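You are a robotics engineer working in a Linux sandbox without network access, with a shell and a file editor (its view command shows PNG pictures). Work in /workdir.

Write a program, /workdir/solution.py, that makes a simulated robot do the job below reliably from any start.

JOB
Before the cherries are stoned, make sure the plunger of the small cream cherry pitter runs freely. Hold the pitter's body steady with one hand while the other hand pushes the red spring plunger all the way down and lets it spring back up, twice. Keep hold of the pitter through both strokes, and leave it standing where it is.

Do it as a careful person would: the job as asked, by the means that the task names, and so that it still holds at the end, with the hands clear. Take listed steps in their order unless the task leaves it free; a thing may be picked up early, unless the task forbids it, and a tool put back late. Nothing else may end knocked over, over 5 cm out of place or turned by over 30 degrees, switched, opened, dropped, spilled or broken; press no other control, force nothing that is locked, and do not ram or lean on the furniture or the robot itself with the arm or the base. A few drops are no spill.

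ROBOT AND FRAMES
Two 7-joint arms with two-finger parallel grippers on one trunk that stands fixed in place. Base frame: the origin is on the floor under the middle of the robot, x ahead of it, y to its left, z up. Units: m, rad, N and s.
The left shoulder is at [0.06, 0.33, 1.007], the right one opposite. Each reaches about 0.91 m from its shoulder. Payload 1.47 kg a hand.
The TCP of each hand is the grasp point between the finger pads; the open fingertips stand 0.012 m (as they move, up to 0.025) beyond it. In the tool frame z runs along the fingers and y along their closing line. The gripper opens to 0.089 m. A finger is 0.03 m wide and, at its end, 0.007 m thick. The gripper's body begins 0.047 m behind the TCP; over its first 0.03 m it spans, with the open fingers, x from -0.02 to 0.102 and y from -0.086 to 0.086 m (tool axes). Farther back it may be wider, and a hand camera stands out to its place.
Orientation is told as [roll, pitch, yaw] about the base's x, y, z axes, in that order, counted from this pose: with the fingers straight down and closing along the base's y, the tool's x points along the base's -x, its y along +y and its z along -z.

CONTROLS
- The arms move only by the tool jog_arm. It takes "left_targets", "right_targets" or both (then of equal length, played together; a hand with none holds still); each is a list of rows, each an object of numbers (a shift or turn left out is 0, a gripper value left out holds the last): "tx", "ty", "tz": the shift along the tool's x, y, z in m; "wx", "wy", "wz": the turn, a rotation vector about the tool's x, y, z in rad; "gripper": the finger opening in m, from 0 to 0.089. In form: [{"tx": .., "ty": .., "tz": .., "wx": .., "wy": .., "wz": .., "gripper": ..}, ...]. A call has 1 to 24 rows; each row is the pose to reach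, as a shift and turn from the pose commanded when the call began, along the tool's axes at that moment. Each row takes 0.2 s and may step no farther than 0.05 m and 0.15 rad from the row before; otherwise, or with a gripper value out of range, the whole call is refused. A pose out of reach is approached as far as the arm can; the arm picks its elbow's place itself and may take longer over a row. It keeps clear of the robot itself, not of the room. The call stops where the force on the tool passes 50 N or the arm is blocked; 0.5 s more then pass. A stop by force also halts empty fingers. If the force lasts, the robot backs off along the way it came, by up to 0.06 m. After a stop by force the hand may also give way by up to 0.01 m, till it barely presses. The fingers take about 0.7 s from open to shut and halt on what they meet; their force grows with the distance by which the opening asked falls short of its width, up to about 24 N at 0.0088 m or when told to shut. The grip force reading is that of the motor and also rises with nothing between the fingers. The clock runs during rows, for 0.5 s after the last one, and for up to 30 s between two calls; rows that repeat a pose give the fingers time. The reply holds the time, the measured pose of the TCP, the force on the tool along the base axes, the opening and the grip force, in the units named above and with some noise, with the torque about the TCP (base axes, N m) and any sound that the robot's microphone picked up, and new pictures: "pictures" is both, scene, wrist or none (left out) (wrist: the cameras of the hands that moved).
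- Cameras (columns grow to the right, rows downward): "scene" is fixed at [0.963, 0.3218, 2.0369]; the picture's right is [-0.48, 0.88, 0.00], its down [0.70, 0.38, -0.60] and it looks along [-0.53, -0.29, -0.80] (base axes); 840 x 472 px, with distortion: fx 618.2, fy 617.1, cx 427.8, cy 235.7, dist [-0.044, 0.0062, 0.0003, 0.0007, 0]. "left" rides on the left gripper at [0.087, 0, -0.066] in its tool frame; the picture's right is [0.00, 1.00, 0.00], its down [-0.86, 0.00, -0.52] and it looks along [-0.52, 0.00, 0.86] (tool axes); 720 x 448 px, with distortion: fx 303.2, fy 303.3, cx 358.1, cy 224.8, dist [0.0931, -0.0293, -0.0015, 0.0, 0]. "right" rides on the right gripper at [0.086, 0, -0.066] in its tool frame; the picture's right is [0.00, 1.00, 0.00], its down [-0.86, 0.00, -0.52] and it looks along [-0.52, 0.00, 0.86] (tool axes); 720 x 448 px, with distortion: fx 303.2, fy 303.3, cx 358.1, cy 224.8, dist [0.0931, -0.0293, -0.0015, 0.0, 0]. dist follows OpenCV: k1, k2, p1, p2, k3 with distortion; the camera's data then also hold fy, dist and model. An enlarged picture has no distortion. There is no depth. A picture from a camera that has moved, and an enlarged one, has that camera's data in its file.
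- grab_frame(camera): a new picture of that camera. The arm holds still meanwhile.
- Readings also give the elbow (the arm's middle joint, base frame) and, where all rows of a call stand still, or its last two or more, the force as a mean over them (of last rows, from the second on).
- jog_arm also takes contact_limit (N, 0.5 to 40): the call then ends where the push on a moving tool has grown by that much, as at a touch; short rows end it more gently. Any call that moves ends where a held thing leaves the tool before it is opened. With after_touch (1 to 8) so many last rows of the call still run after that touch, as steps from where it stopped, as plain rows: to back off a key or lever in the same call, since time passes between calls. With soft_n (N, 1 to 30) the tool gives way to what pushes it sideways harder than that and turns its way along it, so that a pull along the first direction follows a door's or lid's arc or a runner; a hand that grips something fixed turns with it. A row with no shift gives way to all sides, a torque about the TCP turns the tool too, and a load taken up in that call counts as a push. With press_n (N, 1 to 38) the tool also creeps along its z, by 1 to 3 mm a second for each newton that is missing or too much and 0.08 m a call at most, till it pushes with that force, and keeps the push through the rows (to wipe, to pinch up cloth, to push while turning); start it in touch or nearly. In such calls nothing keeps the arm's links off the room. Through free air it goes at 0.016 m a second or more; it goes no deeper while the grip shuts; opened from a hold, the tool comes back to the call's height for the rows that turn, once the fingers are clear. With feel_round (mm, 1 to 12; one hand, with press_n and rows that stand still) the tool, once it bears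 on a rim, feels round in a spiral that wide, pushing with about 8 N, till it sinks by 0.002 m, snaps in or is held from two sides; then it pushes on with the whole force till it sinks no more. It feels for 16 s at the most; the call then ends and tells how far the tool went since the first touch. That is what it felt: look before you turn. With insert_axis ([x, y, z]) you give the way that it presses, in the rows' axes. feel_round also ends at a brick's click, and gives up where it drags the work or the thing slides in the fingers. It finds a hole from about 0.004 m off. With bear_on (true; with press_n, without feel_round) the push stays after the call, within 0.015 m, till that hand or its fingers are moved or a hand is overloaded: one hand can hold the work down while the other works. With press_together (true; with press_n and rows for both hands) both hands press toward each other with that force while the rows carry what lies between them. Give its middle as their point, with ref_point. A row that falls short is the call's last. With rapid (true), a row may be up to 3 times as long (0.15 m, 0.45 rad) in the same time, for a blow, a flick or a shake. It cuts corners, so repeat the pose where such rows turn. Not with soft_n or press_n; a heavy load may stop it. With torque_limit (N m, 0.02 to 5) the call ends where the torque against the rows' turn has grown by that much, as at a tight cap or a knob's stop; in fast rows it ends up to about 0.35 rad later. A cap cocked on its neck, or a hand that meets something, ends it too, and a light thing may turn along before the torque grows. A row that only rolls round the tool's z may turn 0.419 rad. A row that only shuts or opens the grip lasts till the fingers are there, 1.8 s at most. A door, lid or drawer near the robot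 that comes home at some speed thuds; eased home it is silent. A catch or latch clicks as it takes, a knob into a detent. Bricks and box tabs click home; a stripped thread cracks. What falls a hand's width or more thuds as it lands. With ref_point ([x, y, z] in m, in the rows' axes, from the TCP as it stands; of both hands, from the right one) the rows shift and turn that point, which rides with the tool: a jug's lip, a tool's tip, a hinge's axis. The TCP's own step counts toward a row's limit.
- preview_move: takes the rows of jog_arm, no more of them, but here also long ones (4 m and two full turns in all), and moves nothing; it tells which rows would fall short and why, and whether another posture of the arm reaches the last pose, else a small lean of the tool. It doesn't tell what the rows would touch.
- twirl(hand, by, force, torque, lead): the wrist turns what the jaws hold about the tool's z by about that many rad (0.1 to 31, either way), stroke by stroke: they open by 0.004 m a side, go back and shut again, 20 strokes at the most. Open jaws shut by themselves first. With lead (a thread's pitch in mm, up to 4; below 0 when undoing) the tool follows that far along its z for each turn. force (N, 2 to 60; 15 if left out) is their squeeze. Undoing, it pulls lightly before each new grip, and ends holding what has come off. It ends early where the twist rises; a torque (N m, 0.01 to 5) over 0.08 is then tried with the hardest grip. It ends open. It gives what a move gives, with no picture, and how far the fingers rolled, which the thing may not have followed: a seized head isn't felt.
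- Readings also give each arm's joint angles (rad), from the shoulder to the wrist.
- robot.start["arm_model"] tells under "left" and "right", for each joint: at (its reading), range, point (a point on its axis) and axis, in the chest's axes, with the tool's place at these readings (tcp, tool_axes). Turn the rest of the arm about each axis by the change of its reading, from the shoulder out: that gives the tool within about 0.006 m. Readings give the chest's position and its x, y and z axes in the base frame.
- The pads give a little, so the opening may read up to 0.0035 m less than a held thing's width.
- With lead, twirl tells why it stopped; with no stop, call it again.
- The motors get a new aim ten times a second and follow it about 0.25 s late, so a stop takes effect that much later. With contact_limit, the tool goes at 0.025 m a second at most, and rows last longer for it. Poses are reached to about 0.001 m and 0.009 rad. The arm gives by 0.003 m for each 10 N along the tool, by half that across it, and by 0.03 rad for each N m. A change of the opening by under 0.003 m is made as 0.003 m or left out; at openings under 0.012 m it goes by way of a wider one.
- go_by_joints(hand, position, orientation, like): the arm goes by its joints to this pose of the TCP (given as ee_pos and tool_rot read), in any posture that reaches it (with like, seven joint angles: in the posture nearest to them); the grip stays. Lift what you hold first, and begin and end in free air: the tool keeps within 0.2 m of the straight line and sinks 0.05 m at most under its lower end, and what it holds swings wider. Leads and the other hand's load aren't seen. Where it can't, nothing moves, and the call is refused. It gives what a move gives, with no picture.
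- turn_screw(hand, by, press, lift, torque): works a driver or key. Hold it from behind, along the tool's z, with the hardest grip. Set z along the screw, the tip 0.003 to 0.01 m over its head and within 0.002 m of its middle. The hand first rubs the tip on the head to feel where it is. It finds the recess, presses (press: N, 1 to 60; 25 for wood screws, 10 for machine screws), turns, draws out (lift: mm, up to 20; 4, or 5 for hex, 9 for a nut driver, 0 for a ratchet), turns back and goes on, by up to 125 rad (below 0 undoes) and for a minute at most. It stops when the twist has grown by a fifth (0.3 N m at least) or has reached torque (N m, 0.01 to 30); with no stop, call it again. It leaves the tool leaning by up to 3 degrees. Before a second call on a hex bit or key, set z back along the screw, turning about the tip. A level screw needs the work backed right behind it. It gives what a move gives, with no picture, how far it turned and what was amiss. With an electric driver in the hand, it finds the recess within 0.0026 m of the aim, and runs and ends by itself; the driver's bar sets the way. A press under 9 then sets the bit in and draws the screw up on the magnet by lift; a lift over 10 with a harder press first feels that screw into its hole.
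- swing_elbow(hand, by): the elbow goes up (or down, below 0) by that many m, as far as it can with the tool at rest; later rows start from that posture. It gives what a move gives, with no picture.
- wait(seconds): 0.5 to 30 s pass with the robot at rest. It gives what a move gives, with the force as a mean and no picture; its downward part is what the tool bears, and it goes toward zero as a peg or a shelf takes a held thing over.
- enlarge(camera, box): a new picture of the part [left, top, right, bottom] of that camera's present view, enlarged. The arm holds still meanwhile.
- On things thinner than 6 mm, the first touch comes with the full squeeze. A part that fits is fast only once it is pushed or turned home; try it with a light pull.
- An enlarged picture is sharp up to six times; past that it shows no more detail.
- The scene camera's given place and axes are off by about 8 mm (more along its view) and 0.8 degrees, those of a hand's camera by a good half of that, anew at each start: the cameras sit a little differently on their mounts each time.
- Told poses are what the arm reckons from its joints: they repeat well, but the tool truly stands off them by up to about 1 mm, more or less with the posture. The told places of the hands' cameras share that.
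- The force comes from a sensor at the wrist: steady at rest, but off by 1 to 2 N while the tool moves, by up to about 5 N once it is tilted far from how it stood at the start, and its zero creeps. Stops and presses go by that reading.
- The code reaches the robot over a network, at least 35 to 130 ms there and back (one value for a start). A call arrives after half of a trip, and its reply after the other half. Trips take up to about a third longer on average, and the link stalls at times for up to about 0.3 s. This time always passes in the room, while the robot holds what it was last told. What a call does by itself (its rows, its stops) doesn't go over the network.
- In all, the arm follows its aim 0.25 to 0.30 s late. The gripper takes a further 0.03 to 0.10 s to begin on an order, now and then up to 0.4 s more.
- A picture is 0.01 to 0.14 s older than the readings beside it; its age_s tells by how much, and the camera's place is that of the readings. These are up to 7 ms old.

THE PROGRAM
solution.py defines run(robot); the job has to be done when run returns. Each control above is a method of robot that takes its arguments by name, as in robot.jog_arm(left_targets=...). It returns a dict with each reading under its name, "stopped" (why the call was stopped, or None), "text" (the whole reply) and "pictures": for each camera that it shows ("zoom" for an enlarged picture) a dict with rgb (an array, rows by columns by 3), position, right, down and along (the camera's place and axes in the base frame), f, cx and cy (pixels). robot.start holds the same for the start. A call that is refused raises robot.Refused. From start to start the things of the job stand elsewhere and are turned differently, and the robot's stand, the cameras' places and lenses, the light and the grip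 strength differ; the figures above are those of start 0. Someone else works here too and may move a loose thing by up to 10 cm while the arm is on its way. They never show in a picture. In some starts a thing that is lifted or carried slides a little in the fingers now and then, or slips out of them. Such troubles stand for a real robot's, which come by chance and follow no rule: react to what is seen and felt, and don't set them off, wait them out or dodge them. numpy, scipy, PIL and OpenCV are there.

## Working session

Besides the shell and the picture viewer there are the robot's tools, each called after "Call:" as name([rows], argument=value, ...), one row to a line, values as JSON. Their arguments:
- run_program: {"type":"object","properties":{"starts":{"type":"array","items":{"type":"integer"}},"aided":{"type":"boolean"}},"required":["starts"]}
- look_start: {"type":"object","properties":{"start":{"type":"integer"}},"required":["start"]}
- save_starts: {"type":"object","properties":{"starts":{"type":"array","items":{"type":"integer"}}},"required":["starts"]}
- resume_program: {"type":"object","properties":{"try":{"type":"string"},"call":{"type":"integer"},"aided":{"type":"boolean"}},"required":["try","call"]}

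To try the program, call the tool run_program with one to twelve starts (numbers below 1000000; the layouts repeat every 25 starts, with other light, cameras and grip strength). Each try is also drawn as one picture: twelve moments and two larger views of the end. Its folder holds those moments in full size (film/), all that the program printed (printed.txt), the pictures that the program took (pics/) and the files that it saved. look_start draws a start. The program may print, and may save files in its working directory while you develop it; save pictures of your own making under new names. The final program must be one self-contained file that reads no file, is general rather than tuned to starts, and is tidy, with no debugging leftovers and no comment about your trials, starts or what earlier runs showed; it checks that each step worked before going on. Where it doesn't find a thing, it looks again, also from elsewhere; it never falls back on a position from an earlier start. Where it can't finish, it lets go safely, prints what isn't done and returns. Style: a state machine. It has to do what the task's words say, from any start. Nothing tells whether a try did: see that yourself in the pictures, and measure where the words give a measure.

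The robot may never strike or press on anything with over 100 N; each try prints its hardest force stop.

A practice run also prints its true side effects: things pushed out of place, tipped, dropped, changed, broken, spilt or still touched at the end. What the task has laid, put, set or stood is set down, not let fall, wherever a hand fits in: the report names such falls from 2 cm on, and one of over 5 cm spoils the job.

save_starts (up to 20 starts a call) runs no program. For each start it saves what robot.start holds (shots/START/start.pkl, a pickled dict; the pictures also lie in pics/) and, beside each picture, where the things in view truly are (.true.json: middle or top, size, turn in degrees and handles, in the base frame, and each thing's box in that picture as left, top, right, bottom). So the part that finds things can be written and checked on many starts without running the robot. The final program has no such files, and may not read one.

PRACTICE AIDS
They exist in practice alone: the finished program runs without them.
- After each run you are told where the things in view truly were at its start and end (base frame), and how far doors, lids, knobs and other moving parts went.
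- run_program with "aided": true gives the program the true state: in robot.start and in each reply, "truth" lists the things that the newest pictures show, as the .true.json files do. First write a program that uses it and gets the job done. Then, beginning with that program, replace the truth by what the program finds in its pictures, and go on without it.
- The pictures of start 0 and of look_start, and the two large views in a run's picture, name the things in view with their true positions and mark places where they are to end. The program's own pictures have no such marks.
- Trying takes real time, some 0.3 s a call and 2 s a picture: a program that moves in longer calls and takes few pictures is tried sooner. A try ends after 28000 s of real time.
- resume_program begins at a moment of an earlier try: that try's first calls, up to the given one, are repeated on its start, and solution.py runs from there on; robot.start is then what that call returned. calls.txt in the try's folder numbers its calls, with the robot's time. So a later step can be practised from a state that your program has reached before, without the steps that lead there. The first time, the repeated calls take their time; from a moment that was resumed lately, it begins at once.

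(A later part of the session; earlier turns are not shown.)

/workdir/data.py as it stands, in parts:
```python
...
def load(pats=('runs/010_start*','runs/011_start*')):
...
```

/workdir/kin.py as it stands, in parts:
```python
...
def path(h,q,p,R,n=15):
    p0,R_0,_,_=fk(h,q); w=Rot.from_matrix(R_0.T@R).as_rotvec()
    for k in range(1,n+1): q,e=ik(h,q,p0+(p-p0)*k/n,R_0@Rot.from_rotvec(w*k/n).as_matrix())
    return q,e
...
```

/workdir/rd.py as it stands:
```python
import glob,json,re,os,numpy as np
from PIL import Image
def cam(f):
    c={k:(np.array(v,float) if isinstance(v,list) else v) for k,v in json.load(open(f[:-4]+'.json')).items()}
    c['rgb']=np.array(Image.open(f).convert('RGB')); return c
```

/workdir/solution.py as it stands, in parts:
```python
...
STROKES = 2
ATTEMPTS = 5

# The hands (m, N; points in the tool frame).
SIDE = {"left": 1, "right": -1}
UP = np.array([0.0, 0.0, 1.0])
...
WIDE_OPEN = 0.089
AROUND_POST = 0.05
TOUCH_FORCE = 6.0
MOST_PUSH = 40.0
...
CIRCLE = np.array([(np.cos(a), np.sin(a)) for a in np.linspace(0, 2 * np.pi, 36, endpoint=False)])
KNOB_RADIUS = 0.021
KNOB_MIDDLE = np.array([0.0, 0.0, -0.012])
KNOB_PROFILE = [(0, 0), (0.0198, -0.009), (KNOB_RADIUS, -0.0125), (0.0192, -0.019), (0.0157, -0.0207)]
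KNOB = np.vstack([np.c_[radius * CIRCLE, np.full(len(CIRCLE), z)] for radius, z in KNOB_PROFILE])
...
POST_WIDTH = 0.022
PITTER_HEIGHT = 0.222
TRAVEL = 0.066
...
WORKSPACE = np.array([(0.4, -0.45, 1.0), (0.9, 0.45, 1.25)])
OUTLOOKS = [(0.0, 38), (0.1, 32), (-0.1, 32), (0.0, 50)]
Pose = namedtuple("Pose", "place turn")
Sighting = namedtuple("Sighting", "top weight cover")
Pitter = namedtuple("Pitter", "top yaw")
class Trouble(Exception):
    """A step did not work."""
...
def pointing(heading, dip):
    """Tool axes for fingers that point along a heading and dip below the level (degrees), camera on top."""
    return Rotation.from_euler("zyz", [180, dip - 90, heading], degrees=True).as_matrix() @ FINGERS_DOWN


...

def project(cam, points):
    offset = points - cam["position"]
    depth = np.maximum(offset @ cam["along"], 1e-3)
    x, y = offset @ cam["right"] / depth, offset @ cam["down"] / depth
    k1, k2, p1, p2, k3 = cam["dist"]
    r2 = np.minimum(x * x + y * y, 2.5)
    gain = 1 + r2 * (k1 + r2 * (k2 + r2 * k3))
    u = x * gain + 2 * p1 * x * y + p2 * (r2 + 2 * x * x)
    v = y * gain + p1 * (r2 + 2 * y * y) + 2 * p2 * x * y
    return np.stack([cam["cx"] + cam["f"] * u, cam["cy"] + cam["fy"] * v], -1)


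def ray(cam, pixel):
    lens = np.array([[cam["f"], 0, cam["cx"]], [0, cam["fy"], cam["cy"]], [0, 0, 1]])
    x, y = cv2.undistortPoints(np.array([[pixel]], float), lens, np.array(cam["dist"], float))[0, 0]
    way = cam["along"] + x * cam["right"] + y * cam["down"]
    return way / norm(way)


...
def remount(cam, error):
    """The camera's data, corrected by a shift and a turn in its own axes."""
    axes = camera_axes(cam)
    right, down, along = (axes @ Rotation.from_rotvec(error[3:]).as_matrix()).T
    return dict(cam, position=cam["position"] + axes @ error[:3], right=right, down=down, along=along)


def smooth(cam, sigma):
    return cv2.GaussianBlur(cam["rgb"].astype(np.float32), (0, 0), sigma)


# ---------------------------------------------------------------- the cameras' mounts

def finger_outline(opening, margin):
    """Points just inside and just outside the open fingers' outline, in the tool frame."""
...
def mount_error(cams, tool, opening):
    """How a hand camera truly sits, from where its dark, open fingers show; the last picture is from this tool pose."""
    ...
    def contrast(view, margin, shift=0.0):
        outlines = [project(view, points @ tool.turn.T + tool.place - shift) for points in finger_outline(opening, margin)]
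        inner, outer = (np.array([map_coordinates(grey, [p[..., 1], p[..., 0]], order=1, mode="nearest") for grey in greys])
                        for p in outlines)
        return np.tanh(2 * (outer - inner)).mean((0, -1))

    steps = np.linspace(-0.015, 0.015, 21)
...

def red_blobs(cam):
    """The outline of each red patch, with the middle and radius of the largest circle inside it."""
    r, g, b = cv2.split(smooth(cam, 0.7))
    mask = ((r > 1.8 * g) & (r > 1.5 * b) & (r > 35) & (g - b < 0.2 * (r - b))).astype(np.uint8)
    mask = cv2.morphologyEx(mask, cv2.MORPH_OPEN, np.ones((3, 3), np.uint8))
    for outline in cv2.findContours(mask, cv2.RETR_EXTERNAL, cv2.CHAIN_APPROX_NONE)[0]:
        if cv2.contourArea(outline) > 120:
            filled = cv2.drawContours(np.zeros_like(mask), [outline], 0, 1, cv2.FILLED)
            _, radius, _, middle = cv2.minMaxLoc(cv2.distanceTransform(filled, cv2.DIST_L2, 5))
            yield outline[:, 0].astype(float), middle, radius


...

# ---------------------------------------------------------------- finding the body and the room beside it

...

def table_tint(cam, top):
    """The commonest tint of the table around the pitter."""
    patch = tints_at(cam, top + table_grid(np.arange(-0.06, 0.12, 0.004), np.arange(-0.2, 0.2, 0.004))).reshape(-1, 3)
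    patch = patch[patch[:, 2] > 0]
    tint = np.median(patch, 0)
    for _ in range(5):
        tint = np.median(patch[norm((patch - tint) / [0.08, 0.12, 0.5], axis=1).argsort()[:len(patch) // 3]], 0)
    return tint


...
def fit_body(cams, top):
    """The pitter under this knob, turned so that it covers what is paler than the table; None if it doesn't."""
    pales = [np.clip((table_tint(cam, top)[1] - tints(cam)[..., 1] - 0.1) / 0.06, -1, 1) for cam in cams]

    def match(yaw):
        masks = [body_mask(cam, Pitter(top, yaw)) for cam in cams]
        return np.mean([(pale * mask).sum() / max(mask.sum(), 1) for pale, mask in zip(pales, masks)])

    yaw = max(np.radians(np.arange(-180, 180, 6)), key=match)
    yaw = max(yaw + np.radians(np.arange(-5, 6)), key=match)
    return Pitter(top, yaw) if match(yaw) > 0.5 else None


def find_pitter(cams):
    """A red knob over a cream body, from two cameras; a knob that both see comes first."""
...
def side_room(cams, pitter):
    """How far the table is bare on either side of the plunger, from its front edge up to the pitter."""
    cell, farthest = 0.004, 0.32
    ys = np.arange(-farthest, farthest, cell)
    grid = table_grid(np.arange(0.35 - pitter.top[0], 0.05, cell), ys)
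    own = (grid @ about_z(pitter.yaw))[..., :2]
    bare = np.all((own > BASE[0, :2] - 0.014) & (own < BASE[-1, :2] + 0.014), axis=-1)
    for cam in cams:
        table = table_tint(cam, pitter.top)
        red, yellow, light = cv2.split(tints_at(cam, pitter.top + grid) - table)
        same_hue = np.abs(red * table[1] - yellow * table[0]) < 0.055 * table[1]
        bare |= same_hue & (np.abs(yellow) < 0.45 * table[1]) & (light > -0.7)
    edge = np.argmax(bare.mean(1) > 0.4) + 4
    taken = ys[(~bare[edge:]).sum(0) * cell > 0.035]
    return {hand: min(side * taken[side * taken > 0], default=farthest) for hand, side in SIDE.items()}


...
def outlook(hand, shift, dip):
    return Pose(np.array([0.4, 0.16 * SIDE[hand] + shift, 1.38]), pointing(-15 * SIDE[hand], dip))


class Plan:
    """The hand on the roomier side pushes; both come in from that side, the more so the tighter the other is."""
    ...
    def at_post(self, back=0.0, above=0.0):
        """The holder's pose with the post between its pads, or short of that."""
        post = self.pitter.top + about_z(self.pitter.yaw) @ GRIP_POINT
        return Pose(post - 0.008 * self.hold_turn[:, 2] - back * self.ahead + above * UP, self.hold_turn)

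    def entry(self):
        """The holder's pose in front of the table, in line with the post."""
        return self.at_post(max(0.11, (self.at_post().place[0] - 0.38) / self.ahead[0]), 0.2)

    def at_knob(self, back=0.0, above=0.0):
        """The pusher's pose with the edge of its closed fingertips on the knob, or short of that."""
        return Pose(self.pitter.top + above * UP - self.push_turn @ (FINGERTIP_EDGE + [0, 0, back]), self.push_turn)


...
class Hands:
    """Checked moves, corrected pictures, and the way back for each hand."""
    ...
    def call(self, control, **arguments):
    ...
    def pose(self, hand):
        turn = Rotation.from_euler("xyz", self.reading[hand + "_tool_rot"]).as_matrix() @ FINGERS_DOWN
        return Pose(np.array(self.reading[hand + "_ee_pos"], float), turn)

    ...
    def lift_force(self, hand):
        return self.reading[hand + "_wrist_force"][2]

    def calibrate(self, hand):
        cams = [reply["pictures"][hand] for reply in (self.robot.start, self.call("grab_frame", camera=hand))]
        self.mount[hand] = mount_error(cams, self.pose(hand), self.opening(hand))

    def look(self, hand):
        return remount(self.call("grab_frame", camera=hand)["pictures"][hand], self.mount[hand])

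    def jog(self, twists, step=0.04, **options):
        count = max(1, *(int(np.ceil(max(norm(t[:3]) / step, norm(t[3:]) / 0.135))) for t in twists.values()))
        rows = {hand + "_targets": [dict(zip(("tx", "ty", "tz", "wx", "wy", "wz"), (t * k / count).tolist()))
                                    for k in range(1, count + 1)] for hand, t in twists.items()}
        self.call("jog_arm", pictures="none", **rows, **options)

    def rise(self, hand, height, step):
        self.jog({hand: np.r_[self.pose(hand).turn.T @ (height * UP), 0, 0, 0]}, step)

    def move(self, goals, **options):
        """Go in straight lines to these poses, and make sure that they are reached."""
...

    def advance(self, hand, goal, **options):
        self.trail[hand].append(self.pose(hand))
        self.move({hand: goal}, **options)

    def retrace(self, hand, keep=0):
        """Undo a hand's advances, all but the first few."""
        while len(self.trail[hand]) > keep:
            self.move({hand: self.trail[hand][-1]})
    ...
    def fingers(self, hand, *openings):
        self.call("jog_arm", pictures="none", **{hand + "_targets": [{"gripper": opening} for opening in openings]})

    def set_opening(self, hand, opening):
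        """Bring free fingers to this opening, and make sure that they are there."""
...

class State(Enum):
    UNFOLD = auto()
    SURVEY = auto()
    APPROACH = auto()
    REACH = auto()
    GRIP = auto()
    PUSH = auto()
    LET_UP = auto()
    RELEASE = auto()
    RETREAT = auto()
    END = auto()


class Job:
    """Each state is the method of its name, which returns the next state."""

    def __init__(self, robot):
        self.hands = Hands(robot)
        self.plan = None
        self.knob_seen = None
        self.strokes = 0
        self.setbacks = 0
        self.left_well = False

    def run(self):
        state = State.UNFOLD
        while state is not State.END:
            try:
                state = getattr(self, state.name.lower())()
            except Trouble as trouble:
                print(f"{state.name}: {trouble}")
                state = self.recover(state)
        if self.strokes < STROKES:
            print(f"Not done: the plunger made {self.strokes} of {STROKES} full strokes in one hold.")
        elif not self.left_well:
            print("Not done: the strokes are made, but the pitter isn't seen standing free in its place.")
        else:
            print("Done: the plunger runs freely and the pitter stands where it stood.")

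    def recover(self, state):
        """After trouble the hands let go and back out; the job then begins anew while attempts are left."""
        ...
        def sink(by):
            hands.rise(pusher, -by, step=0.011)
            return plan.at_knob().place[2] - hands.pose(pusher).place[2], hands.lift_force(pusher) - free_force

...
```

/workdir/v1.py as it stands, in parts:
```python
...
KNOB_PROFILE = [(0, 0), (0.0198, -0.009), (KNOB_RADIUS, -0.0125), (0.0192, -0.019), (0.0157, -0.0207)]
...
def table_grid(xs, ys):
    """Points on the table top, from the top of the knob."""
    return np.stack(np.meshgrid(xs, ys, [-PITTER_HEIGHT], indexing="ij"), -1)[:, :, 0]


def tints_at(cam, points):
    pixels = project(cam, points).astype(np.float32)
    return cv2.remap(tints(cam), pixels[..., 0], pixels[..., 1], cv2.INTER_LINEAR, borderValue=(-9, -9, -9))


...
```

```bash
cd /workdir && cat > mkset.py <<'E'
# dataset of corrected pictures from unaided runs
from rd import *; import v1 as so, pickle, sys
from scipy.spatial.transform import Rotation
def truthK(n):
    for f in glob.glob('shots/%d/pics/*.true.json'%(125+n%25)):
        J=json.load(open(f)); J=J if isinstance(J,list) else J.get('things',J)
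        for t in J:
            if t['name']=='pitter plunger': return np.array(t['handles'][0])
out=pickle.load(open('set.pkl','rb')) if os.path.exists('set.pkl') else {}
for d in sorted(glob.glob('runs/01[3-9]_start*')+glob.glob('runs/02*_start*')):
    n=int(d.split('start')[1])
    if d in out or not os.path.exists('shots/%d'%n): continue
    st=pickle.load(open('shots/%d/start.pkl'%n,'rb')); fs=[f for f in sorted(glob.glob(d+'/pics/*.png')) if '000_' not in f]
    M={}
    for h in so.SIDE:
        c1=cam([f for f in fs if h in f][0]); c0=st['pictures'][h]
        tool=so.Pose(np.array(st[h+'_ee_pos']),Rotation.from_euler('xyz',st[h+'_tool_rot']).as_matrix()@so.FINGERS_DOWN)
        M[h]=so.mount_error([c1,c0],tool,st[h+'_grip_width'])
    out[d]=dict(K=truthK(n),M=M,fs=fs,n=n); print(d,out[d]['K'],[np.round(m*1000,1) for m in M.values()])
pickle.dump(out,open('set.pkl','wb'))
E
python3 mkset.py
python3 - <<'E'
s=open('/workdir/solution.py').read()
a=s.index('def red_blobs(cam):'); b=s.index('# ---------------------------------------------------------------- finding the body')
new='''def red_patches(red, light):
    """Guesses at the middle and radius of round things in the red patches, whole or in part."""
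    mask = cv2.morphologyEx(np.uint8(red > 0.28 * light + 6), cv2.MORPH_OPEN, np.ones((3, 3), np.uint8))
    for outline in cv2.findContours(mask, cv2.RETR_EXTERNAL, cv2.CHAIN_APPROX_NONE)[0]:
        if cv2.contourArea(outline) > 120:
            for shape in (cv2.convexHull(outline), outline):
                filled = cv2.drawContours(np.zeros_like(mask), [shape], 0, 1, cv2.FILLED)
                _, radius, _, middle = cv2.minMaxLoc(cv2.distanceTransform(filled, cv2.DIST_L2, 5))
                yield middle, radius


def knob_radii(cam, top, middle):
    """The distances from a pixel, in all directions, to the outline of a knob with its top at this place."""
    extent = ((project(cam, top + KNOB) - middle) @ CIRCLE.T).max(0)
    return (extent / np.maximum(CIRCLE @ CIRCLE.T, 1e-6)).min(1)


def fit_knob(cam, red, top):
    """Draw the knob's outline onto the edges where red ends. Gives its top and the share of it that has such an edge."""
    for leeway in (0.35, 0.2, 0.12):
        middle = project(cam, top + KNOB_MIDDLE)
        rings = knob_radii(cam, top, middle)[:, None] * np.linspace(1 - leeway, 1 + leeway, 41)
        pixels = middle + rings[..., None] * CIRCLE[:, None]
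        fall = sample(red, pixels - CIRCLE[:, None]) - sample(red, pixels + CIRCLE[:, None])
        edge = rings[np.arange(len(CIRCLE)), fall.argmax(1)]
        fit = least_squares(lambda place: knob_radii(cam, place, middle) - edge, top,
                            loss="cauchy", f_scale=0.1 * leeway * edge.mean() + 0.2, x_scale=0.001, max_nfev=20)
        top = fit.x
    inside = np.median(sample(red, middle + 0.6 * edge[:, None] * CIRCLE))
    return top, np.mean((np.abs(fit.fun) < 0.6 + 0.02 * edge) & (fall.max(1) > 0.15 * inside))


def find_knobs(cam):
    """Red things with the knob's outline. A sighting weighs much across its ray and little along it."""
    r, g, b = cv2.split(smooth(cam, 0.8))
    red = r - 2 * g + np.minimum(b, 1.15 * g)
    found = []
    for middle, radius in red_patches(red, r):
        way = ray(cam, middle)
        depth = KNOB_RADIUS * (0.55 + 0.45 * abs(way[2])) * cam["f"] / radius
        guess = cam["position"] + way / (way @ cam["along"]) * depth - KNOB_MIDDLE
        top, cover = fit_knob(cam, red, guess)
        if cover > COVER and np.all(top > WORKSPACE[0]) and np.all(top < WORKSPACE[1]):
            distance, along = norm(top - cam["position"]), np.outer(way, way)
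            weight = (np.eye(3) - along) / (0.006 * distance) ** 2 + along / (0.1 * distance ** 2) ** 2
            found.append(Sighting(top, weight, cover))
    return sorted(found, key=lambda sighting: -sighting.cover)


'''
s=s[:a]+new+s[b:]
s=s.replace('''def smooth(cam, sigma):
    return cv2.GaussianBlur(cam["rgb"].astype(np.float32), (0, 0), sigma)
''','''def smooth(cam, sigma):
    return cv2.GaussianBlur(cam["rgb"].astype(np.float32), (0, 0), sigma)


def sample(image, pixels):
    return map_coordinates(image, [pixels[..., 1], pixels[..., 0]], order=1, mode="nearest")
''')
s=s.replace('''        outlines = [project(view, points @ tool.turn.T + tool.place - shift) for points in finger_outline(opening, margin)]
        inner, outer = (np.array([map_coordinates(grey, [p[..., 1], p[..., 0]], order=1, mode="nearest") for grey in greys])
                        for p in outlines)
        return np.tanh(2 * (outer - inner)).mean((0, -1))
''','''        inner, outer = (project(view, p @ tool.turn.T + tool.place - shift) for p in finger_outline(opening, margin))
        return np.mean([np.tanh(2 * (sample(grey, outer) - sample(grey, inner))).mean(-1) for grey in greys], 0)
''')
s=s.replace("ATTEMPTS = 5\n","ATTEMPTS = 5\nCOVER = 0.6\n")
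open('/workdir/solution.py','w').write(s)
E
cat > t9.py <<'E'
from rd import *; import solution as so, pickle, time, sys
np.set_printoptions(precision=1,suppress=True,linewidth=220)
so.COVER=0.0
S=pickle.load(open('set.pkl','rb')); res={}; t0=time.time(); cnt=0; others=[]
for d,e in S.items():
    s='%d'%e['n']; dep=[]
    for i,f in enumerate(e['fs'][2:15]):
        h='left' if 'left' in f else 'right'; c=so.remount(cam(f),e['M'][h]); F=so.find_knobs(c); cnt+=1
        good=[a for a in F if np.linalg.norm(a.top-e['K'])<.06]
        others+=[(round(a.cover,2),e['n'],os.path.basename(f),np.round(a.top*100)) for a in F if np.linalg.norm(a.top-e['K'])>=.06]
        w=e['K']-c['position']; w/=np.linalg.norm(w); kind='survey' if c['position'][2]>1.47 else 'hover' if c['position'][2]>1.3 else 'stand'
        if not good: s+=' MISS(%s)'%os.path.basename(f); continue
        a=good[0]; dd=(a.top-e['K'])*1000; res.setdefault(kind,[]).append(np.r_[dd,dd@w,a.cover*100]); s+=' %s%5.1f/%.2f'%(kind[0:2],dd@w,a.cover)
    print(s)
for k,v in res.items(): print(k,len(v),np.mean(v,0),np.std(v,0),np.min(v,0),np.max(v,0))
print((time.time()-t0)/cnt); 
for o in sorted(others,key=lambda o:-o[0])[:10]: print(o)
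E
python3 t9.py
```

```text
runs/013_start145 [ 0.6   -0.116  1.122] [array([-0. ,  2.5,  2.1, -1.8,  1.5,  1. ]), array([ 1. , -1. ,  4.6,  1.1, -0.2, -0.3])]
runs/014_start126 [ 0.65  -0.1    1.122] [array([-6.2,  2.7, 11.3,  1.2, -0.6,  1.3]), array([-2.2, -0.2,  7.5,  3.9,  0.1, -3.3])]
runs/014_start127 [0.762 0.    1.122] [array([ 3.7, -3.5, -1.1, -0.7,  0. , -3.3]), array([-1.9,  3.9,  2.6, -1.4, -2.7, -5. ])]
runs/014_start128 [0.595 0.    1.122] [array([ 2.8,  0. ,  5.4, -2.8,  0.3, -1.8]), array([ 4.3,  0.1, -2.2, -2.1,  0.8,  1.9])]
runs/014_start129 [0.65  0.158 1.122] [array([-0.4, -3.1,  7.6, -3. , -0.2, -4.4]), array([ 3. ,  0.9, -1.6, -1.3, -0.6, -3.3])]
runs/014_start130 [0.622 0.    1.122] [array([-2. ,  0.8, -8.7, -0.4, -2. , -0.2]), array([ 3. , -1.4, 10. , -3.3, -2.1, -1.6])]
runs/014_start131 [ 0.65  -0.115  1.122] [array([ 0.1,  3.5,  1. , -2.1,  1.4, -1.2]), array([-6.4,  1.6, 10.4,  0.2, -3.7, -8.7])]
runs/014_start134 [ 0.6   -0.047  1.122] [array([-0. , -4.2,  5.9, -3.3,  1. , -1.1]), array([ 0.9, -0.2, -0.6, -1. , -0. , -1.5])]
runs/014_start135 [0.6   0.093 1.122] [array([ 1.8, -0.4,  1.1, -2.7,  3.9,  9.5]), array([-7.1, -5.7, -4.3, -0.1,  0.9, -0.5])]
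runs/014_start137 [0.555 0.    1.122] [array([ 3.6, -0.3,  6.5, -3.2,  1.2,  0.6]), array([-0.2,  4.9, -6.7, -1.7, -1.1, -2.8])]
runs/014_start138 [0.65  0.116 1.122] [array([-0.3,  4.5, -1.4,  0.9, -0.3,  0.7]), array([-4.3,  3.4,  8.8, -4.1, -0.9,  1.2])]
runs/014_start143 [0.65  0.071 1.122] [array([-1.6, -1.8, -0.3,  3.1,  1.8, -3.6]), array([-3.5, -3.8,  3.2, -0.1,  0.7, -5.3])]
runs/014_start144 [0.7   0.122 1.122] [array([-1.9,  0.8,  3.4, -2.5,  0.4, -5.4]), array([ 4.9, -2.6,  1.2,  1.3, -3.2, -3. ])]
runs/015_start125 [0.552 0.    1.122] [array([1.9, 4.9, 1.7, 0.1, 0.3, 8.2]), array([-1.3, -0.9, -0.2, -2. ,  2.4,  4.8])]
runs/015_start132 [ 0.7   -0.049  1.122] [array([ 1.3, -2.3, -1.8, -4.8, -0. ,  2.6]), array([ 0.2,  2.8,  3.6, -2.4, -1. , -2. ])]
runs/015_start133 [0.605 0.    1.122] [array([-0.3, -2.9, -9.9, -1. , -0.3, -2.5]), array([ 1.9, -5.2, -0. , -1.2,  1.6,  3.1])]
runs/015_start136 [ 0.65  -0.061  1.122] [array([-0.5,  1.1, 11.2, -3.7, -1.4, -8.8]), array([ 2.1,  0.3, -5.7, -1. , -0.4,  3.3])]
runs/015_start139 [ 0.65  -0.145  1.122] [array([ 2. , -0.4, -6.4,  0.7,  1. , -0. ]), array([2.1, 2.4, 1.3, 0.6, 1. , 2.2])]
runs/015_start140 [ 0.65  -0.16   1.122] [array([ 1.4, -5.7,  1.7,  2.4,  2.4, -3. ]), array([ 1.7, -2.6, -2.2, -3.5, -4. , -4.1])]
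runs/015_start141 [0.563 0.    1.122] [array([ 1.4,  2.3, 14. , -1. ,  3.6, -4.5]), array([ 1. ,  3.4, -0.2, -1.9, -0.6, -3.1])]
runs/015_start142 [0.65  0.061 1.122] [array([-1.9, -1.5, -0.9, -3.1,  0.8, -1.3]), array([ 0.1, -2.1, -0.6, -1.2, -1. , -2.9])]
runs/015_start146 [ 0.612 -0.05   1.122] [array([ 3. , -1.5,  7.9, -2.3,  1.8,  4.8]), array([ 0.6, -1.6, -0.7, -2.5, -1.1, -1.7])]
runs/015_start147 [ 0.7   -0.111  1.122] [array([ 3.4, -3.5,  3.6, -2.4,  6.6, 11.5]), array([ 3.1,  3.4, -6.6, -2.3, -0.8, -5.5])]
runs/015_start148 [0.616 0.    1.122] [array([ 2.5,  2. , -8.5, -3.6,  2.9,  4.5]), array([ 3.1,  2.7,  5.1, -3. , -2.6,  2.8])]
runs/015_start149 [ 0.591 -0.05   1.122] [array([ 3.6, -4.6,  6. ,  0.1,  0.7, -0.5]), array([-0.9, -6.3,  0.5, -2.9,  0.2,  3.3])]
145 su 11.8/1.00 su 10.2/1.00 ho  5.7/1.00 st  6.7/0.86 ho  5.6/1.00 ho  5.4/1.00 ho  5.4/1.00 ho  5.4/1.00 ho  5.1/1.00 ho  4.6/1.00 ho  5.8/1.00 ho  5.2/1.00
126 su 16.8/1.00 su 13.0/1.00 ho  7.6/1.00 st  3.2/0.78 ho  7.3/1.00 ho  7.3/1.00 ho  7.1/1.00 ho  7.2/1.00 ho  6.5/1.00 ho  6.6/1.00 ho  7.0/1.00 ho  6.3/1.00
127 su 13.2/1.00 su 15.1/0.92 ho  5.4/1.00 st  2.7/0.86 ho  5.6/1.00 ho  5.6/1.00 ho  5.3/1.00 ho  5.2/1.00 ho  4.1/1.00 ho  1.8/1.00 ho  3.8/1.00 ho  5.4/1.00
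128 su 13.0/1.00 su 16.0/1.00 ho  6.2/1.00 st  5.2/0.78 ho  6.3/1.00 ho  6.0/1.00 ho  6.4/1.00 ho  6.1/1.00 ho  5.9/1.00 ho  4.8/1.00 ho  7.1/1.00 ho  5.8/1.00
129 su 17.0/1.00 su 26.6/1.00 ho  6.1/1.00 st  8.5/0.86 ho  6.6/1.00 ho  6.4/1.00 ho  6.7/1.00 ho  6.9/1.00 ho  6.1/1.00 ho  5.2/1.00 ho  6.2/1.00 ho  6.5/1.00
130 su 12.3/1.00 su 18.1/1.00 ho  4.7/1.00 st  6.8/0.83 ho  4.9/1.00 ho  4.7/1.00 ho  4.7/1.00 ho  4.7/1.00 ho  5.7/1.00 ho  4.2/1.00 ho  4.2/1.00 ho  5.0/1.00
131 su 14.4/1.00 su 30.1/1.00 ho  5.2/1.00 st  6.2/0.92 ho  4.9/1.00 ho  5.4/1.00 ho  4.5/1.00 ho  4.6/1.00 ho  5.4/1.00 ho  4.1/1.00 ho  1.8/1.00 ho  4.4/1.00
134 su 15.2/1.00 su 16.4/1.00 ho  6.5/1.00 st  5.2/0.92 ho  6.3/1.00 ho  6.4/1.00 ho  5.5/1.00 ho  6.1/1.00 ho  6.0/1.00 ho  5.2/1.00 ho  5.6/1.00 ho  6.0/1.00
135 su 15.2/1.00 su 13.6/0.97 ho  6.7/1.00 st  6.5/0.89 ho  7.5/1.00 ho  6.5/1.00 ho  8.0/1.00 ho  7.4/1.00 ho  5.6/1.00 ho  7.5/1.00 ho  5.7/1.00 ho  5.4/1.00
137 su 15.0/1.00 su 20.4/1.00 ho  5.4/1.00 st  6.4/0.97 ho  5.3/1.00 ho  5.7/1.00 ho  5.4/1.00 ho  5.3/1.00 ho  5.8/1.00 ho  5.2/1.00 ho  5.3/1.00 ho  6.3/1.00
138 su 17.4/1.00 su 14.0/1.00 ho  6.5/1.00 st  6.2/0.89 ho  6.5/1.00 ho  6.2/1.00 ho  6.0/1.00 ho  6.6/1.00 ho  4.6/1.00 ho  6.1/1.00 ho  6.2/1.00 ho  5.2/1.00
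143 su  6.0/1.00 su 14.1/1.00 ho  5.6/1.00 st  1.9/0.92 ho  5.6/1.00 ho  5.7/1.00 ho  5.7/1.00 ho  5.5/1.00 ho  5.3/1.00 ho  5.6/1.00 ho  6.2/1.00 ho  6.1/1.00
144 su 20.3/1.00 su 16.5/1.00 ho  5.4/1.00 st  7.2/0.92 ho  5.5/1.00 ho  5.5/1.00 ho  5.5/1.00 ho  5.4/1.00 ho  4.3/1.00 ho  4.8/1.00 ho  5.0/1.00 ho  5.2/1.00
125 su 14.9/1.00 su 16.8/1.00 ho  6.3/1.00 st  7.5/1.00 ho  6.4/1.00 ho  6.4/1.00 ho  6.7/1.00 ho  6.5/1.00 ho  6.5/1.00 ho  6.5/1.00 ho  5.5/1.00 ho  6.7/1.00
132 su 10.0/1.00 su 24.4/1.00 ho  4.3/1.00 st  6.2/0.89 ho  4.0/1.00 ho  4.2/1.00 ho  4.2/1.00 ho  3.3/1.00 ho  3.1/1.00 ho  2.9/1.00 ho  3.4/1.00 ho  4.1/1.00
133 su 21.1/1.00 su 19.8/1.00 ho  8.7/1.00 st  2.7/0.89 ho  7.9/1.00 ho  8.6/1.00 ho  7.7/1.00 ho  7.3/1.00 ho  6.6/1.00 ho  7.0/1.00 ho  6.0/1.00 ho  7.5/1.00
136 su 13.4/1.00 su 16.5/0.97 ho  6.3/1.00 st  5.4/0.97 ho  6.3/1.00 ho  6.2/1.00 ho  5.7/1.00 ho  5.4/1.00 ho  4.7/1.00 ho  5.2/1.00 ho  4.2/1.00 ho  5.1/1.00
139 su 18.6/1.00 su 20.4/1.00 ho  6.5/1.00 st  9.0/0.86 ho  6.5/1.00 ho  6.6/1.00 ho  6.0/1.00 ho  5.7/1.00 ho  7.4/1.00 ho  6.0/1.00 ho  7.6/1.00 ho  7.7/1.00
140 su 12.5/1.00 su 10.1/1.00 ho  5.2/1.00 st  4.9/0.97 ho  5.9/1.00 ho  5.7/1.00 ho  5.3/1.00 ho  5.5/1.00 ho  6.0/1.00 ho  5.0/0.97 ho  5.4/1.00 ho  6.4/1.00
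141 su  9.6/1.00 su 10.8/1.00 ho  6.5/1.00 st  2.5/0.75 ho  6.6/1.00 ho  6.0/1.00 ho  6.5/1.00 ho  6.3/1.00 ho  5.7/1.00 ho  7.4/1.00 ho  6.0/1.00 ho  6.8/1.00
142 su 20.2/1.00 su 19.7/1.00 ho  6.9/1.00 st  7.4/0.89 ho  6.6/1.00 ho  6.7/1.00 ho  6.7/1.00 ho  6.1/1.00 ho  6.9/1.00 ho  6.9/1.00 ho  6.5/1.00 ho  6.2/1.00
146 su 21.8/1.00 su 10.5/1.00 ho  8.6/1.00 st  3.0/0.83 ho  8.1/1.00 ho  8.2/1.00 ho  8.0/1.00 su 22.8/1.00 su 12.3/1.00 ho  8.1/1.00 st  3.8/0.86 ho  7.9/1.00 ho  8.0/1.00
147 su 34.3/1.00 su 11.8/1.00 ho  9.4/1.00 st  0.9/0.92 ho  9.6/1.00 ho 10.3/1.00 ho  9.0/1.00 ho  8.9/1.00 ho  9.6/1.00 ho 10.7/1.00 ho  9.6/1.00 ho  8.8/1.00
148 su  9.3/1.00 su 15.8/1.00 ho  5.5/1.00 st  5.3/0.86 ho  5.1/1.00 ho  5.7/1.00 ho  5.0/1.00 ho  4.9/1.00 ho  5.7/1.00 ho  5.9/1.00 ho  5.5/1.00 ho  5.3/1.00
149 su  9.6/1.00 su 18.9/1.00 ho  5.0/1.00 st  8.1/1.00 ho  5.3/1.00 ho  5.4/1.00 ho  5.6/1.00 ho  5.3/1.00 ho  5.1/1.00 ho  4.4/1.00 ho  4.8/1.00 ho  5.2/1.00
survey 52 [  7.2  -0.1 -13.1  16.1  99.7] [3.3 6.4 4.6 5.3 1.2] [  0.2 -18.6 -29.5   6.   91.7] [ 16.4  14.5  -3.1  34.3 100. ]
hover 223 [  1.2  -0.4  -5.8   6.  100. ] [1.5 1.3 1.4 1.3 0.2] [ -2.8  -3.3 -10.4   1.8  97.2] [  4.8   3.6  -1.4  10.7 100. ]
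stand 26 [ 4.9 -0.2 -2.1  5.4 88.8] [2.1 1.7 1.8 2.1 6.3] [-0.1 -4.3 -5.9  0.9 75. ] [  8.4   2.7   1.1   9.  100. ]
0.11942425122688775
(np.float64(0.64), 143, '018_left.png', array([ 85.,  -2., 100.]))
(np.float64(0.58), 143, '009_left.png', array([ 83.,   1., 108.]))
(np.float64(0.56), 126, '009_left.png', array([ 83.,   5., 107.]))
(np.float64(0.56), 135, '010_right.png', array([ 80.,  -3., 107.]))
(np.float64(0.56), 135, '018_left.png', array([ 81.,   3., 100.]))
(np.float64(0.56), 135, '018_left.png', array([ 80.,   3., 100.]))
(np.float64(0.56), 137, '009_left.png', array([ 89.,   4., 103.]))
(np.float64(0.56), 137, '010_right.png', array([ 83.,  -3., 107.]))
(np.float64(0.56), 138, '018_left.png', array([ 85.,   3., 100.]))
(np.float64(0.56), 125, '009_left.png', array([ 86.,   5., 106.]))
```

```bash
cd /workdir && cat > t10.py <<'E'
from rd import *; import solution as so, pickle, cv2
from scipy.optimize import least_squares
np.set_printoptions(precision=2,suppress=True,linewidth=220)
S=pickle.load(open('set.pkl','rb')); V=[]
for d,e in S.items():
    for f in e['fs'][2:6]:
        h='left' if 'left' in f else 'right'; c=so.remount(cam(f),e['M'][h]); top=so.find_knobs(c)[0].top
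        r,g,b=cv2.split(so.smooth(c,.8)); red=r-2*g+np.minimum(b,1.15*g)
        middle=so.project(c,top+so.KNOB_MIDDLE); rings=so.knob_radii(c,top,middle)[:,None]*np.linspace(.88,1.12,41)
        px=middle+rings[...,None]*so.CIRCLE[:,None]; fall=so.sample(red,px-so.CIRCLE[:,None])-so.sample(red,px+so.CIRCLE[:,None])
        kind='survey' if c['position'][2]>1.47 else 'hover' if c['position'][2]>1.3 else 'stand'
        V.append((kind,c,e['K'],middle,rings[np.arange(36),fall.argmax(1)]))
def setp(p):
    prof=np.r_[[[0,p[0]]],p[1:].reshape(-1,2)]/1000
    so.KNOB=np.vstack([np.c_[r*so.CIRCLE,np.full(36,z)] for r,z in prof])
p=np.r_[0,np.array(so.KNOB_PROFILE[1:]).ravel()*1000]; sh=[so.project(c,K+so.KNOB_MIDDLE)-m for k,c,K,m,e in V]
for it in range(5):
    setp(p)
    for i,(k,c,K,m,e) in enumerate(V): sh[i]=least_squares(lambda s:so.knob_radii(c,K,m+s)-e,sh[i],loss='cauchy',f_scale=.5).x
    def res(p):
        setp(p); return np.concatenate([so.knob_radii(c,K,m+s)-e for s,(k,c,K,m,e) in zip(sh,V)])
    f=least_squares(res,p,loss='cauchy',f_scale=.5,max_nfev=10); p=f.x; print(p,f.cost)
for k in ('survey','hover','stand'): print(k,np.mean([s for s,v in zip(sh,V) if v[0]==k],0))
E
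python3 t10.py
```

```text
[ -1.34  18.89  -8.38  20.52 -12.31  18.41 -19.4   19.44 -17.18] 184.66394679945574
[ -1.32  18.7   -8.3   20.45 -12.14  18.46 -19.35  19.26 -17.59] 146.97461316082243
[ -1.31  18.54  -8.22  20.44 -11.96  18.54 -19.31  19.16 -17.93] 145.07009975155555
[ -1.31  18.41  -8.15  20.42 -11.81  18.59 -19.27  19.17 -17.98] 143.57385080510693
[ -1.31  18.35  -8.11  20.41 -11.74  18.64 -19.25  19.16 -18.04] 142.8758231827883
survey [ 0.24 -0.46]
hover [ 0.27 -0.07]
stand [-0.25 -0.73]
```

```bash
cd /workdir && python3 - <<'E'
s=open('solution.py').read()
def rep(a,b):
    global s
    assert s.count(a)==1,(s.count(a),a); s=s.replace(a,b)
rep("KNOB_RADIUS = 0.021\n","KNOB_RADIUS = 0.0204\n")
rep("[(0, 0), (0.0198, -0.009), (KNOB_RADIUS, -0.0125), (0.0192, -0.019), (0.0157, -0.0207)]","[(0, -0.001), (0.0184, -0.008), (KNOB_RADIUS, -0.0117), (0.0187, -0.0192)]")
rep("ATTEMPTS = 5\nCOVER = 0.6\n","ATTEMPTS = 5\n")
rep('''        top, cover = fit_knob(cam, red, guess)
        if cover > COVER and np.all(top > WORKSPACE[0]) and np.all(top < WORKSPACE[1]):
''','''        if not in_workspace(guess, slack=0.15):
            continue
        top, cover = fit_knob(cam, red, guess)
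        if cover > 0.7 and in_workspace(top):
''')
rep('''def project(cam, points):''','''def in_workspace(point, slack=0.0):
    return np.all(point > WORKSPACE[0] - slack) and np.all(point < WORKSPACE[1] + slack)


def project(cam, points):''')
rep('''def table_tint(cam, top):''','''def seeing_foot(cams, top):
    """The cameras that have the table under this knob in their picture."""
    def sees(cam):
        column, row = project(cam, top - PITTER_HEIGHT * UP)
        return 0 < row < cam["rgb"].shape[0] and 0 < column < cam["rgb"].shape[1]
    return [cam for cam in cams if sees(cam)]


def table_tint(cam, top):''')
rep('''    pales = [np.clip(''','''    cams = seeing_foot(cams, top)
    if not cams:
        return None
    pales = [np.clip(''')
rep('''    for cam in cams:
        table = table_tint(cam, pitter.top)''','''    for cam in seeing_foot(cams, pitter.top):
        table = table_tint(cam, pitter.top)''')
rep('''    def advance(self, hand, goal, **options):
        self.trail[hand].append(self.pose(hand))
        self.move({hand: goal}, **options)

    def retrace(self, hand, keep=0):
        """Undo a hand's advances, all but the first few."""
''','''    def mark(self, hand):
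        self.trail[hand].append(self.pose(hand))

    def advance(self, hand, goal, **options):
        self.mark(hand)
        self.move({hand: goal}, **options)

    def retrace(self, hand, keep=0):
        """Go back through a hand's marked poses, all but the first few."""
''')
rep('''    def rise(self, hand, height, step):
        self.jog({hand: np.r_[self.pose(hand).turn.T @ (height * UP), 0, 0, 0]}, step)
''','''    def sink(self, hand, depth):
        """Aim a hand lower by this much, slowly, whether it can follow or not."""
        self.jog({hand: np.r_[self.pose(hand).turn.T @ (-depth * UP), 0, 0, 0]}, step=0.011)
''')
s=s[:s.index('class State(Enum):')]+'''class State(Enum):
    UNFOLD = auto()
    SURVEY = auto()
    APPROACH = auto()
    REACH = auto()
    GRIP = auto()
    PUSH = auto()
    LET_UP = auto()
    RELEASE = auto()
    INSPECT = auto()
    RETREAT = auto()
    END = auto()


class Job:
    """Each state is the method of its name, which checks its step and returns the next state."""

    def __init__(self, robot):
        self.hands = Hands(robot)
        self.plan = None
        self.knob_free = None
        self.knob_held = None
        self.strokes = 0
        self.setbacks = 0
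        self.in_place = False
        self.hands_clear = True

    def run(self):
        state = State.UNFOLD
        while state is not State.END:
            try:
                state = getattr(self, state.name.lower())()
            except Trouble as trouble:
                print(f"{state.name}: {trouble}.")
                state = self.recover(state)
        self.report()

    def recover(self, state):
        """After trouble the hands let go and back out; the job begins anew while attempts are left."""
        self.setbacks += 1
        if state in (State.UNFOLD, State.SURVEY):
            return state if self.setbacks < ATTEMPTS else State.END
        if self.setbacks > ATTEMPTS + 2:
            return State.END
        return State.RETREAT if state in (State.INSPECT, State.RETREAT) else State.RELEASE

    def report(self):
        if self.strokes < STROKES:
            print(f"Not done: the plunger didn't make {STROKES} full strokes in one hold.")
        elif not self.in_place:
            print("Not done: the strokes are made, but the pitter wasn't seen standing free in its place.")
        elif self.hands_clear:
            print("Done: the plunger runs freely and the pitter stands where it stood.")
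        if not self.hands_clear:
            print("Not done: the hands couldn't be drawn clear.")

    def see_knob(self):
        """The knob's top by the pusher's camera, from its waiting place or else from a little farther off."""
        hands, pusher = self.hands, self.plan.pusher
        waiting, marks = hands.pose(pusher), len(hands.trail[pusher])
        knobs = find_knobs(hands.look(pusher))
        for shift in ([0, 0, 0.04], [-0.05, 0, 0.04]):
            if not knobs:
                hands.advance(pusher, Pose(waiting.place + shift, waiting.turn))
                knobs = find_knobs(hands.look(pusher))
        hands.retrace(pusher, keep=marks)
        if not knobs:
            raise Trouble("the knob isn't in sight")
        return min((knob.top for knob in knobs), key=lambda top: norm(top - self.plan.pitter.top))

    def check_hold(self):
        opening = self.hands.opening(self.plan.holder)
        if abs(opening - POST_WIDTH) > 0.005:
            raise Trouble(f"the post isn't held, the opening is {opening:.3f} m")

    def unfold(self):
        """Roll both hands over, each its own way round, so that the cameras look out over the table."""
        self.hands.move({hand: Pose(np.array([0.3, 0.22 * side, 1.32]), pointing(-90 * side, 90))
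                         for hand, side in SIDE.items()})
        self.hands.move({hand: outlook(hand, *OUTLOOKS[0]) for hand in SIDE})
        for hand in SIDE:
            self.hands.call("swing_elbow", hand=hand, by=0.1)
            self.hands.set_opening(hand, WIDE_OPEN)
            self.hands.calibrate(hand)
        return State.SURVEY

    def survey(self):
        """Find the pitter and the room beside it, from one outlook after another."""
        self.strokes = 0
        for hand in SIDE:
            self.hands.set_opening(hand, WIDE_OPEN)
        for shift, dip in OUTLOOKS:
            self.hands.move({hand: outlook(hand, shift, dip) for hand in SIDE})
            cams = [self.hands.look(hand) for hand in SIDE]
            pitter = find_pitter(cams)
            if pitter:
                self.plan = Plan(pitter, side_room(cams, pitter))
                return State.APPROACH
        raise Trouble("the pitter isn't in sight")

    def approach(self):
        """Bring the pusher over the knob and the holder behind the pitter, and measure again from there."""
        hands, plan = self.hands, self.plan
        self.hands_clear = False
        hands.move({plan.holder: plan.entry()})
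        hands.call("swing_elbow", hand=plan.holder, by=0.2)
        hands.advance(plan.pusher, plan.at_knob(back=0.12, above=0.03))
        hands.advance(plan.holder, plan.at_post(back=0.11, above=0.11), contact_limit=TOUCH_FORCE)
        self.knob_free = self.see_knob()
        pitter = find_pitter([hands.look(plan.pusher), hands.look(plan.holder)])
        if not pitter or norm(pitter.top - plan.pitter.top) > 0.025 or abs(pitter.yaw - plan.pitter.yaw) > 0.3:
            raise Trouble("the pitter isn't where it was seen")
        plan.pitter = pitter
        x, y, z = pitter.top
        print(f"The knob is at ({x:.3f}, {y:.3f}, {z:.3f}); the {plan.holder} hand holds, the {plan.pusher} one pushes.")
        return State.REACH

    def reach(self):
        """Slip the holder's open fingers round the post, seeing to it that the pitter stays put."""
        hands, plan = self.hands, self.plan
        hands.set_opening(plan.holder, AROUND_POST)
        for goal in (plan.at_post(back=0.055, above=0.01), plan.at_post()):
            hands.advance(plan.holder, goal, contact_limit=TOUCH_FORCE)
            moved = norm((self.see_knob() - self.knob_free)[:2])
            if moved > 0.005:
                raise Trouble(f"the pitter has moved by {moved:.3f} m")
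        return State.GRIP

    def grip(self):
        """Close on the post little by little, and see where that leaves the knob."""
        hands, plan = self.hands, self.plan
        hands.fingers(plan.holder, 0.04, 0.033, 0.027, 0.022, 0.016, 0.01, 0.0, 0.0)
        hands.set_opening(plan.pusher, 0.0)
        self.check_hold()
        self.knob_held = self.see_knob()
        shift = self.knob_held - self.knob_free
        if norm(shift) > 0.015:
            raise Trouble(f"the grip has moved the knob by {norm(shift):.3f} m")
        plan.pitter = Pitter(plan.pitter.top + shift * [1, 1, 0], plan.pitter.yaw)
        return State.PUSH

    def push(self):
        """Push the knob down by its travel, then on in small steps until the hand has twice failed to follow."""
        hands, plan, pusher = self.hands, self.plan, self.plan.pusher
        clearance, nudge, tolerance = 0.012, 0.004, 0.01
        hands.advance(pusher, plan.at_knob(above=clearance))
        hands.mark(pusher)
        free_force = hands.lift_force(pusher)

        def press(by):
            hands.sink(pusher, by)
            self.check_hold()
            return plan.at_knob().place[2] - hands.pose(pusher).place[2], hands.lift_force(pusher) - free_force

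        depth, force = press(clearance + TRAVEL)
        stalls = 0
        while stalls < 2 and force < MOST_PUSH and depth < TRAVEL + tolerance:
            before = depth
            depth, force = press(nudge)
            stalls = stalls + 1 if depth - before < 0.35 * nudge else 0
        if abs(depth - TRAVEL) >= tolerance:
            raise Trouble(f"the push ended {depth:.3f} m down, which isn't the end of the plunger's travel")
        print(f"Stroke {self.strokes + 1}: the knob stops {depth:.3f} m down, under {force:.0f} N.")
        return State.LET_UP

    def let_up(self):
        """Lift the fingertips off the knob and see that the spring brings it all the way up."""
        self.hands.retrace(self.plan.pusher, keep=1)
        short = norm(self.see_knob() - self.knob_held)
        if short > 0.008:
            self.hands.call("wait", seconds=2)
            short = norm(self.see_knob() - self.knob_held)
        if short > 0.008:
            raise Trouble(f"the knob stays {short:.3f} m from its raised place")
        self.check_hold()
        self.strokes += 1
        print(f"Stroke {self.strokes}: the knob has sprung back up.")
        return State.PUSH if self.strokes < STROKES else State.RELEASE

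    def release(self):
        """Take the pusher off the knob, then let go of the post and back out."""
        hands, plan = self.hands, self.plan
        try:
            hands.retrace(plan.pusher, keep=1)
        finally:
            if hands.opening(plan.holder) < AROUND_POST - 0.004:
                hands.fingers(plan.holder, 0.03, 0.04, AROUND_POST)
                hands.set_opening(plan.holder, AROUND_POST)
        hands.retrace(plan.holder, keep=1)
        return State.INSPECT if self.strokes == STROKES else State.RETREAT

    def inspect(self):
        """A knob at its old place and height means that the pitter stands upright where it stood."""
        self.in_place = norm(self.see_knob() - self.knob_free) < 0.015
        return State.RETREAT

    def retreat(self):
        """Bring both hands well clear of the things on the table."""
        self.hands.retrace(self.plan.holder)
        self.hands.retrace(self.plan.pusher)
        self.hands_clear = True
        return State.END if self.strokes == STROKES or self.setbacks >= ATTEMPTS else State.SURVEY


def run(robot):
    Job(robot).run()
'''
open('solution.py','w').write(s)
E
sed -i 's/^so.COVER=0.0//' t9.py; python3 t9.py | tail -8
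cat > t11.py <<'E'
from rd import *; import solution as so, pickle, time, sys
np.set_printoptions(precision=1,suppress=True,linewidth=220)
S=pickle.load(open('set.pkl','rb')); res={}
for d,e in S.items():
    cs=[so.remount(cam(f),e['M']['left' if 'left' in f else 'right']) for f in e['fs'][2:7]]
    stand=[c for c in cs[2:] if c['position'][2]<1.3][0]
    p=so.find_pitter(cs[:2]); q=so.find_pitter([cs[2],stand]); g=so.side_room(cs[:2],p)
    print(e['n'],(p.top-e['K'])*1000,round(np.degrees(p.yaw)),'|',(q.top-e['K'])*1000,round(np.degrees(q.yaw)),np.array(list(g.values()))*1000,round(sum(g.values())*1000))
    res.setdefault('s',[]).append((p.top-e['K'])*1000); res.setdefault('c',[]).append((q.top-e['K'])*1000)
for k,v in res.items(): print(k,np.mean(v,0),np.std(v,0))
E
python3 t11.py; awk 'length>125' solution.py
```

```text
146 su  9.9/1.00 su -2.2/1.00 ho  1.4/1.00 st -1.5/0.94 ho  1.1/1.00 ho  1.1/1.00 ho  0.9/1.00 su 10.8/1.00 su  0.8/1.00 ho  1.4/1.00 st -1.0/0.94 ho  1.2/1.00 ho  1.4/1.00
147 su 22.0/1.00 su -0.3/1.00 ho  2.0/1.00 st -2.7/1.00 ho  1.8/1.00 ho  2.8/1.00 ho  2.0/1.00 ho  1.4/1.00 ho  2.0/1.00 ho  3.2/1.00 ho  2.5/1.00 ho  1.3/1.00
148 su -2.7/1.00 su  2.2/1.00 ho -1.7/1.00 st -1.0/1.00 ho -2.2/1.00 ho -1.9/1.00 ho -2.2/1.00 ho -2.7/1.00 ho -2.1/1.00 ho -1.8/1.00 ho -1.8/1.00 ho -2.3/1.00
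149 su -1.6/1.00 su  6.4/1.00 ho -2.1/1.00 st  3.6/1.00 ho -1.8/1.00 ho -1.7/1.00 ho -1.7/1.00 ho -2.0/1.00 ho -1.9/1.00 ho -2.3/1.00 ho -2.5/1.00 ho -1.9/1.00
survey 52 [ 1.5  0.2 -3.5  4.1 99.7] [3.  3.  4.6 5.3 1.2] [ -5.1 -12.6 -18.8  -6.6  91.7] [  9.8   7.4   7.3  22.  100. ]
hover 223 [ -0.4  -0.    1.1  -1.2 100. ] [1.4 1.  1.3 1.3 0.2] [-4.3 -2.2 -3.1 -5.3 97.2] [  2.9   2.5   5.3   3.2 100. ]
stand 26 [-0.1  0.  -0.4  0.1 98.2] [1.7 1.3 1.8 1.7 3. ] [-3.4 -3.3 -3.9 -3.1 88.9] [  3.3   2.6   2.7   3.6 100. ]
0.08751860884732979
145 [-0.8  1.5 -2.1] 0 | [ 0.   0.9 -0.5] 0 [300.  76.] 376
126 [ 3.4 -2.3 -3.2] 0 | [ 1.5 -1.8 -1.1] 0 [12. 52.] 64
127 [ 2.4  0.8 -2. ] 0 | [0.  0.1 1.2] 0 [184. 196.] 380
128 [0.9 0.3 0.2] 0 | [ 0.8 -0.8  1. ] 0 [184. 196.] 380
129 [-1.6 -1.  -2. ] -1 | [ 0.8 -1.5 -0.3] 0 [ 76. 300.] 376
130 [-3.1  1.5 -2. ] -1 | [ 0.7  0.6 -3.3] 0 [180. 196.] 376
131 [ 0.4 -3.3 -7.9] -1 | [-0.2 -2.3 -4.1] 0 [300.  80.] 380
134 [-0.5  0.7 -4.3] -2 | [-0.1 -0.2 -2.4] -1 [280.  96.] 376
135 [ 0.5 -0.  -2. ] 0 | [-4.   0.4  3.5] 0 [ 84. 288.] 372
137 [ 0.2  0.3 -0.1] -1 | [ 0.2 -0.7  0.1] 0 [184. 196.] 380
138 [-0.4 -1.   1.1] -1 | [-0.8  0.6  1.6] 0 [ 60. 316.] 376
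143 [-1.2  0.9  2.9] -2 | [-3.2  0.3  2.7] -1 [ 60. 320.] 380
144 [ 2.6  0.1 -2.8] -2 | [ 0.6 -0.6 -0.5] -2 [ 60. 320.] 380
125 [-1.7  1.  -0.3] -1 | [-0.6 -0.2 -0.7] -1 [184. 196.] 380
132 [-0.1  0.9 -0.5] 0 | [ 1.4  1.3 -2. ] 1 [280.  96.] 376
133 [-0.3 -0.2  0.1] 0 | [ 0.5 -0.3 -2. ] 0 [184. 196.] 380
136 [-0.  -0.3  0.6] 0 | [ 1.7 -0.3 -1.9] 0 [292.  84.] 376
139 [ 1.4 -0.2 -0.7] -1 | [ 1.3 -1.1 -0.2] 0 [280. 100.] 380
140 [-5.9 -0.1  1. ] 0 | [-1.1  0.3 -2.6] 0 [288.  84.] 372
141 [ 0.3  0.2 -0.3] 0 | [ 0.1 -0.5 -0.4] 0 [320. 320.] 640
142 [-1.8  0.2  0. ] -2 | [-2.7 -0.1  1.7] -1 [ 68. 308.] 376
146 [-0.3  1.9  2.6] 1 | [0.5 1.2 1.4] 0 [184. 200.] 384
147 [-1.9 -1.2  0.3] 1 | [-0.6 -1.4 -2.3] 1 [292.  88.] 380
148 [ 3.9  2.1 -1.8] -1 | [0.4 0.1 1.4] 1 [184. 196.] 380
149 [-0.1  0.6 -1.7] -1 | [ 0.7  0.7 -1.1] 0 [184. 196.] 380
s [-0.1  0.1 -1. ] [2.  1.2 2.2]
c [-0.1 -0.2 -0.4] [1.4 0.9 1.9]
```

```bash
cd /workdir && cat > t12.py <<'E'
from rd import *; import solution as so, pickle, cv2, sys
np.set_printoptions(precision=2,suppress=True,linewidth=220)
S=pickle.load(open('set.pkl','rb')); rows=[]
for d,e in S.items():
    if e['n'] not in map(int,sys.argv[1:]): continue
    cs=[so.remount(cam(f),e['M']['left' if 'left' in f else 'right']) for f in e['fs'][2:4]]; p=so.find_pitter(cs)
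    rows.append(np.hstack([c['rgb'] for c in cs])); r=[]
    grid=so.table_grid(np.arange(.05,-.35,-.002),np.arange(.36,-.36,-.002)[:360])
    for c in cs:
        t=so.table_tint(c,p.top); print(e['n'],t); red,yellow,light=cv2.split(so.tints_at(c,p.top+grid)-t)
        r.append(np.clip(128+np.dstack([red,yellow,light])*[800,600,150],0,255).astype(np.uint8))
        r.append(np.dstack([np.abs(red*t[1]-yellow*t[0])<.055*t[1],np.abs(yellow)<.45*t[1],light>-.7]).astype(np.uint8)*255)
    rows.append(np.hstack(r))
Image.fromarray(np.vstack(rows)).save('view/s.png')
E
python3 t12.py 126 141
```

```text
126 [0.11 0.27 5.4 ]
126 [0.04 0.26 5.52]
141 [0.08 0.31 5.48]
141 [0.11 0.32 5.45]
```

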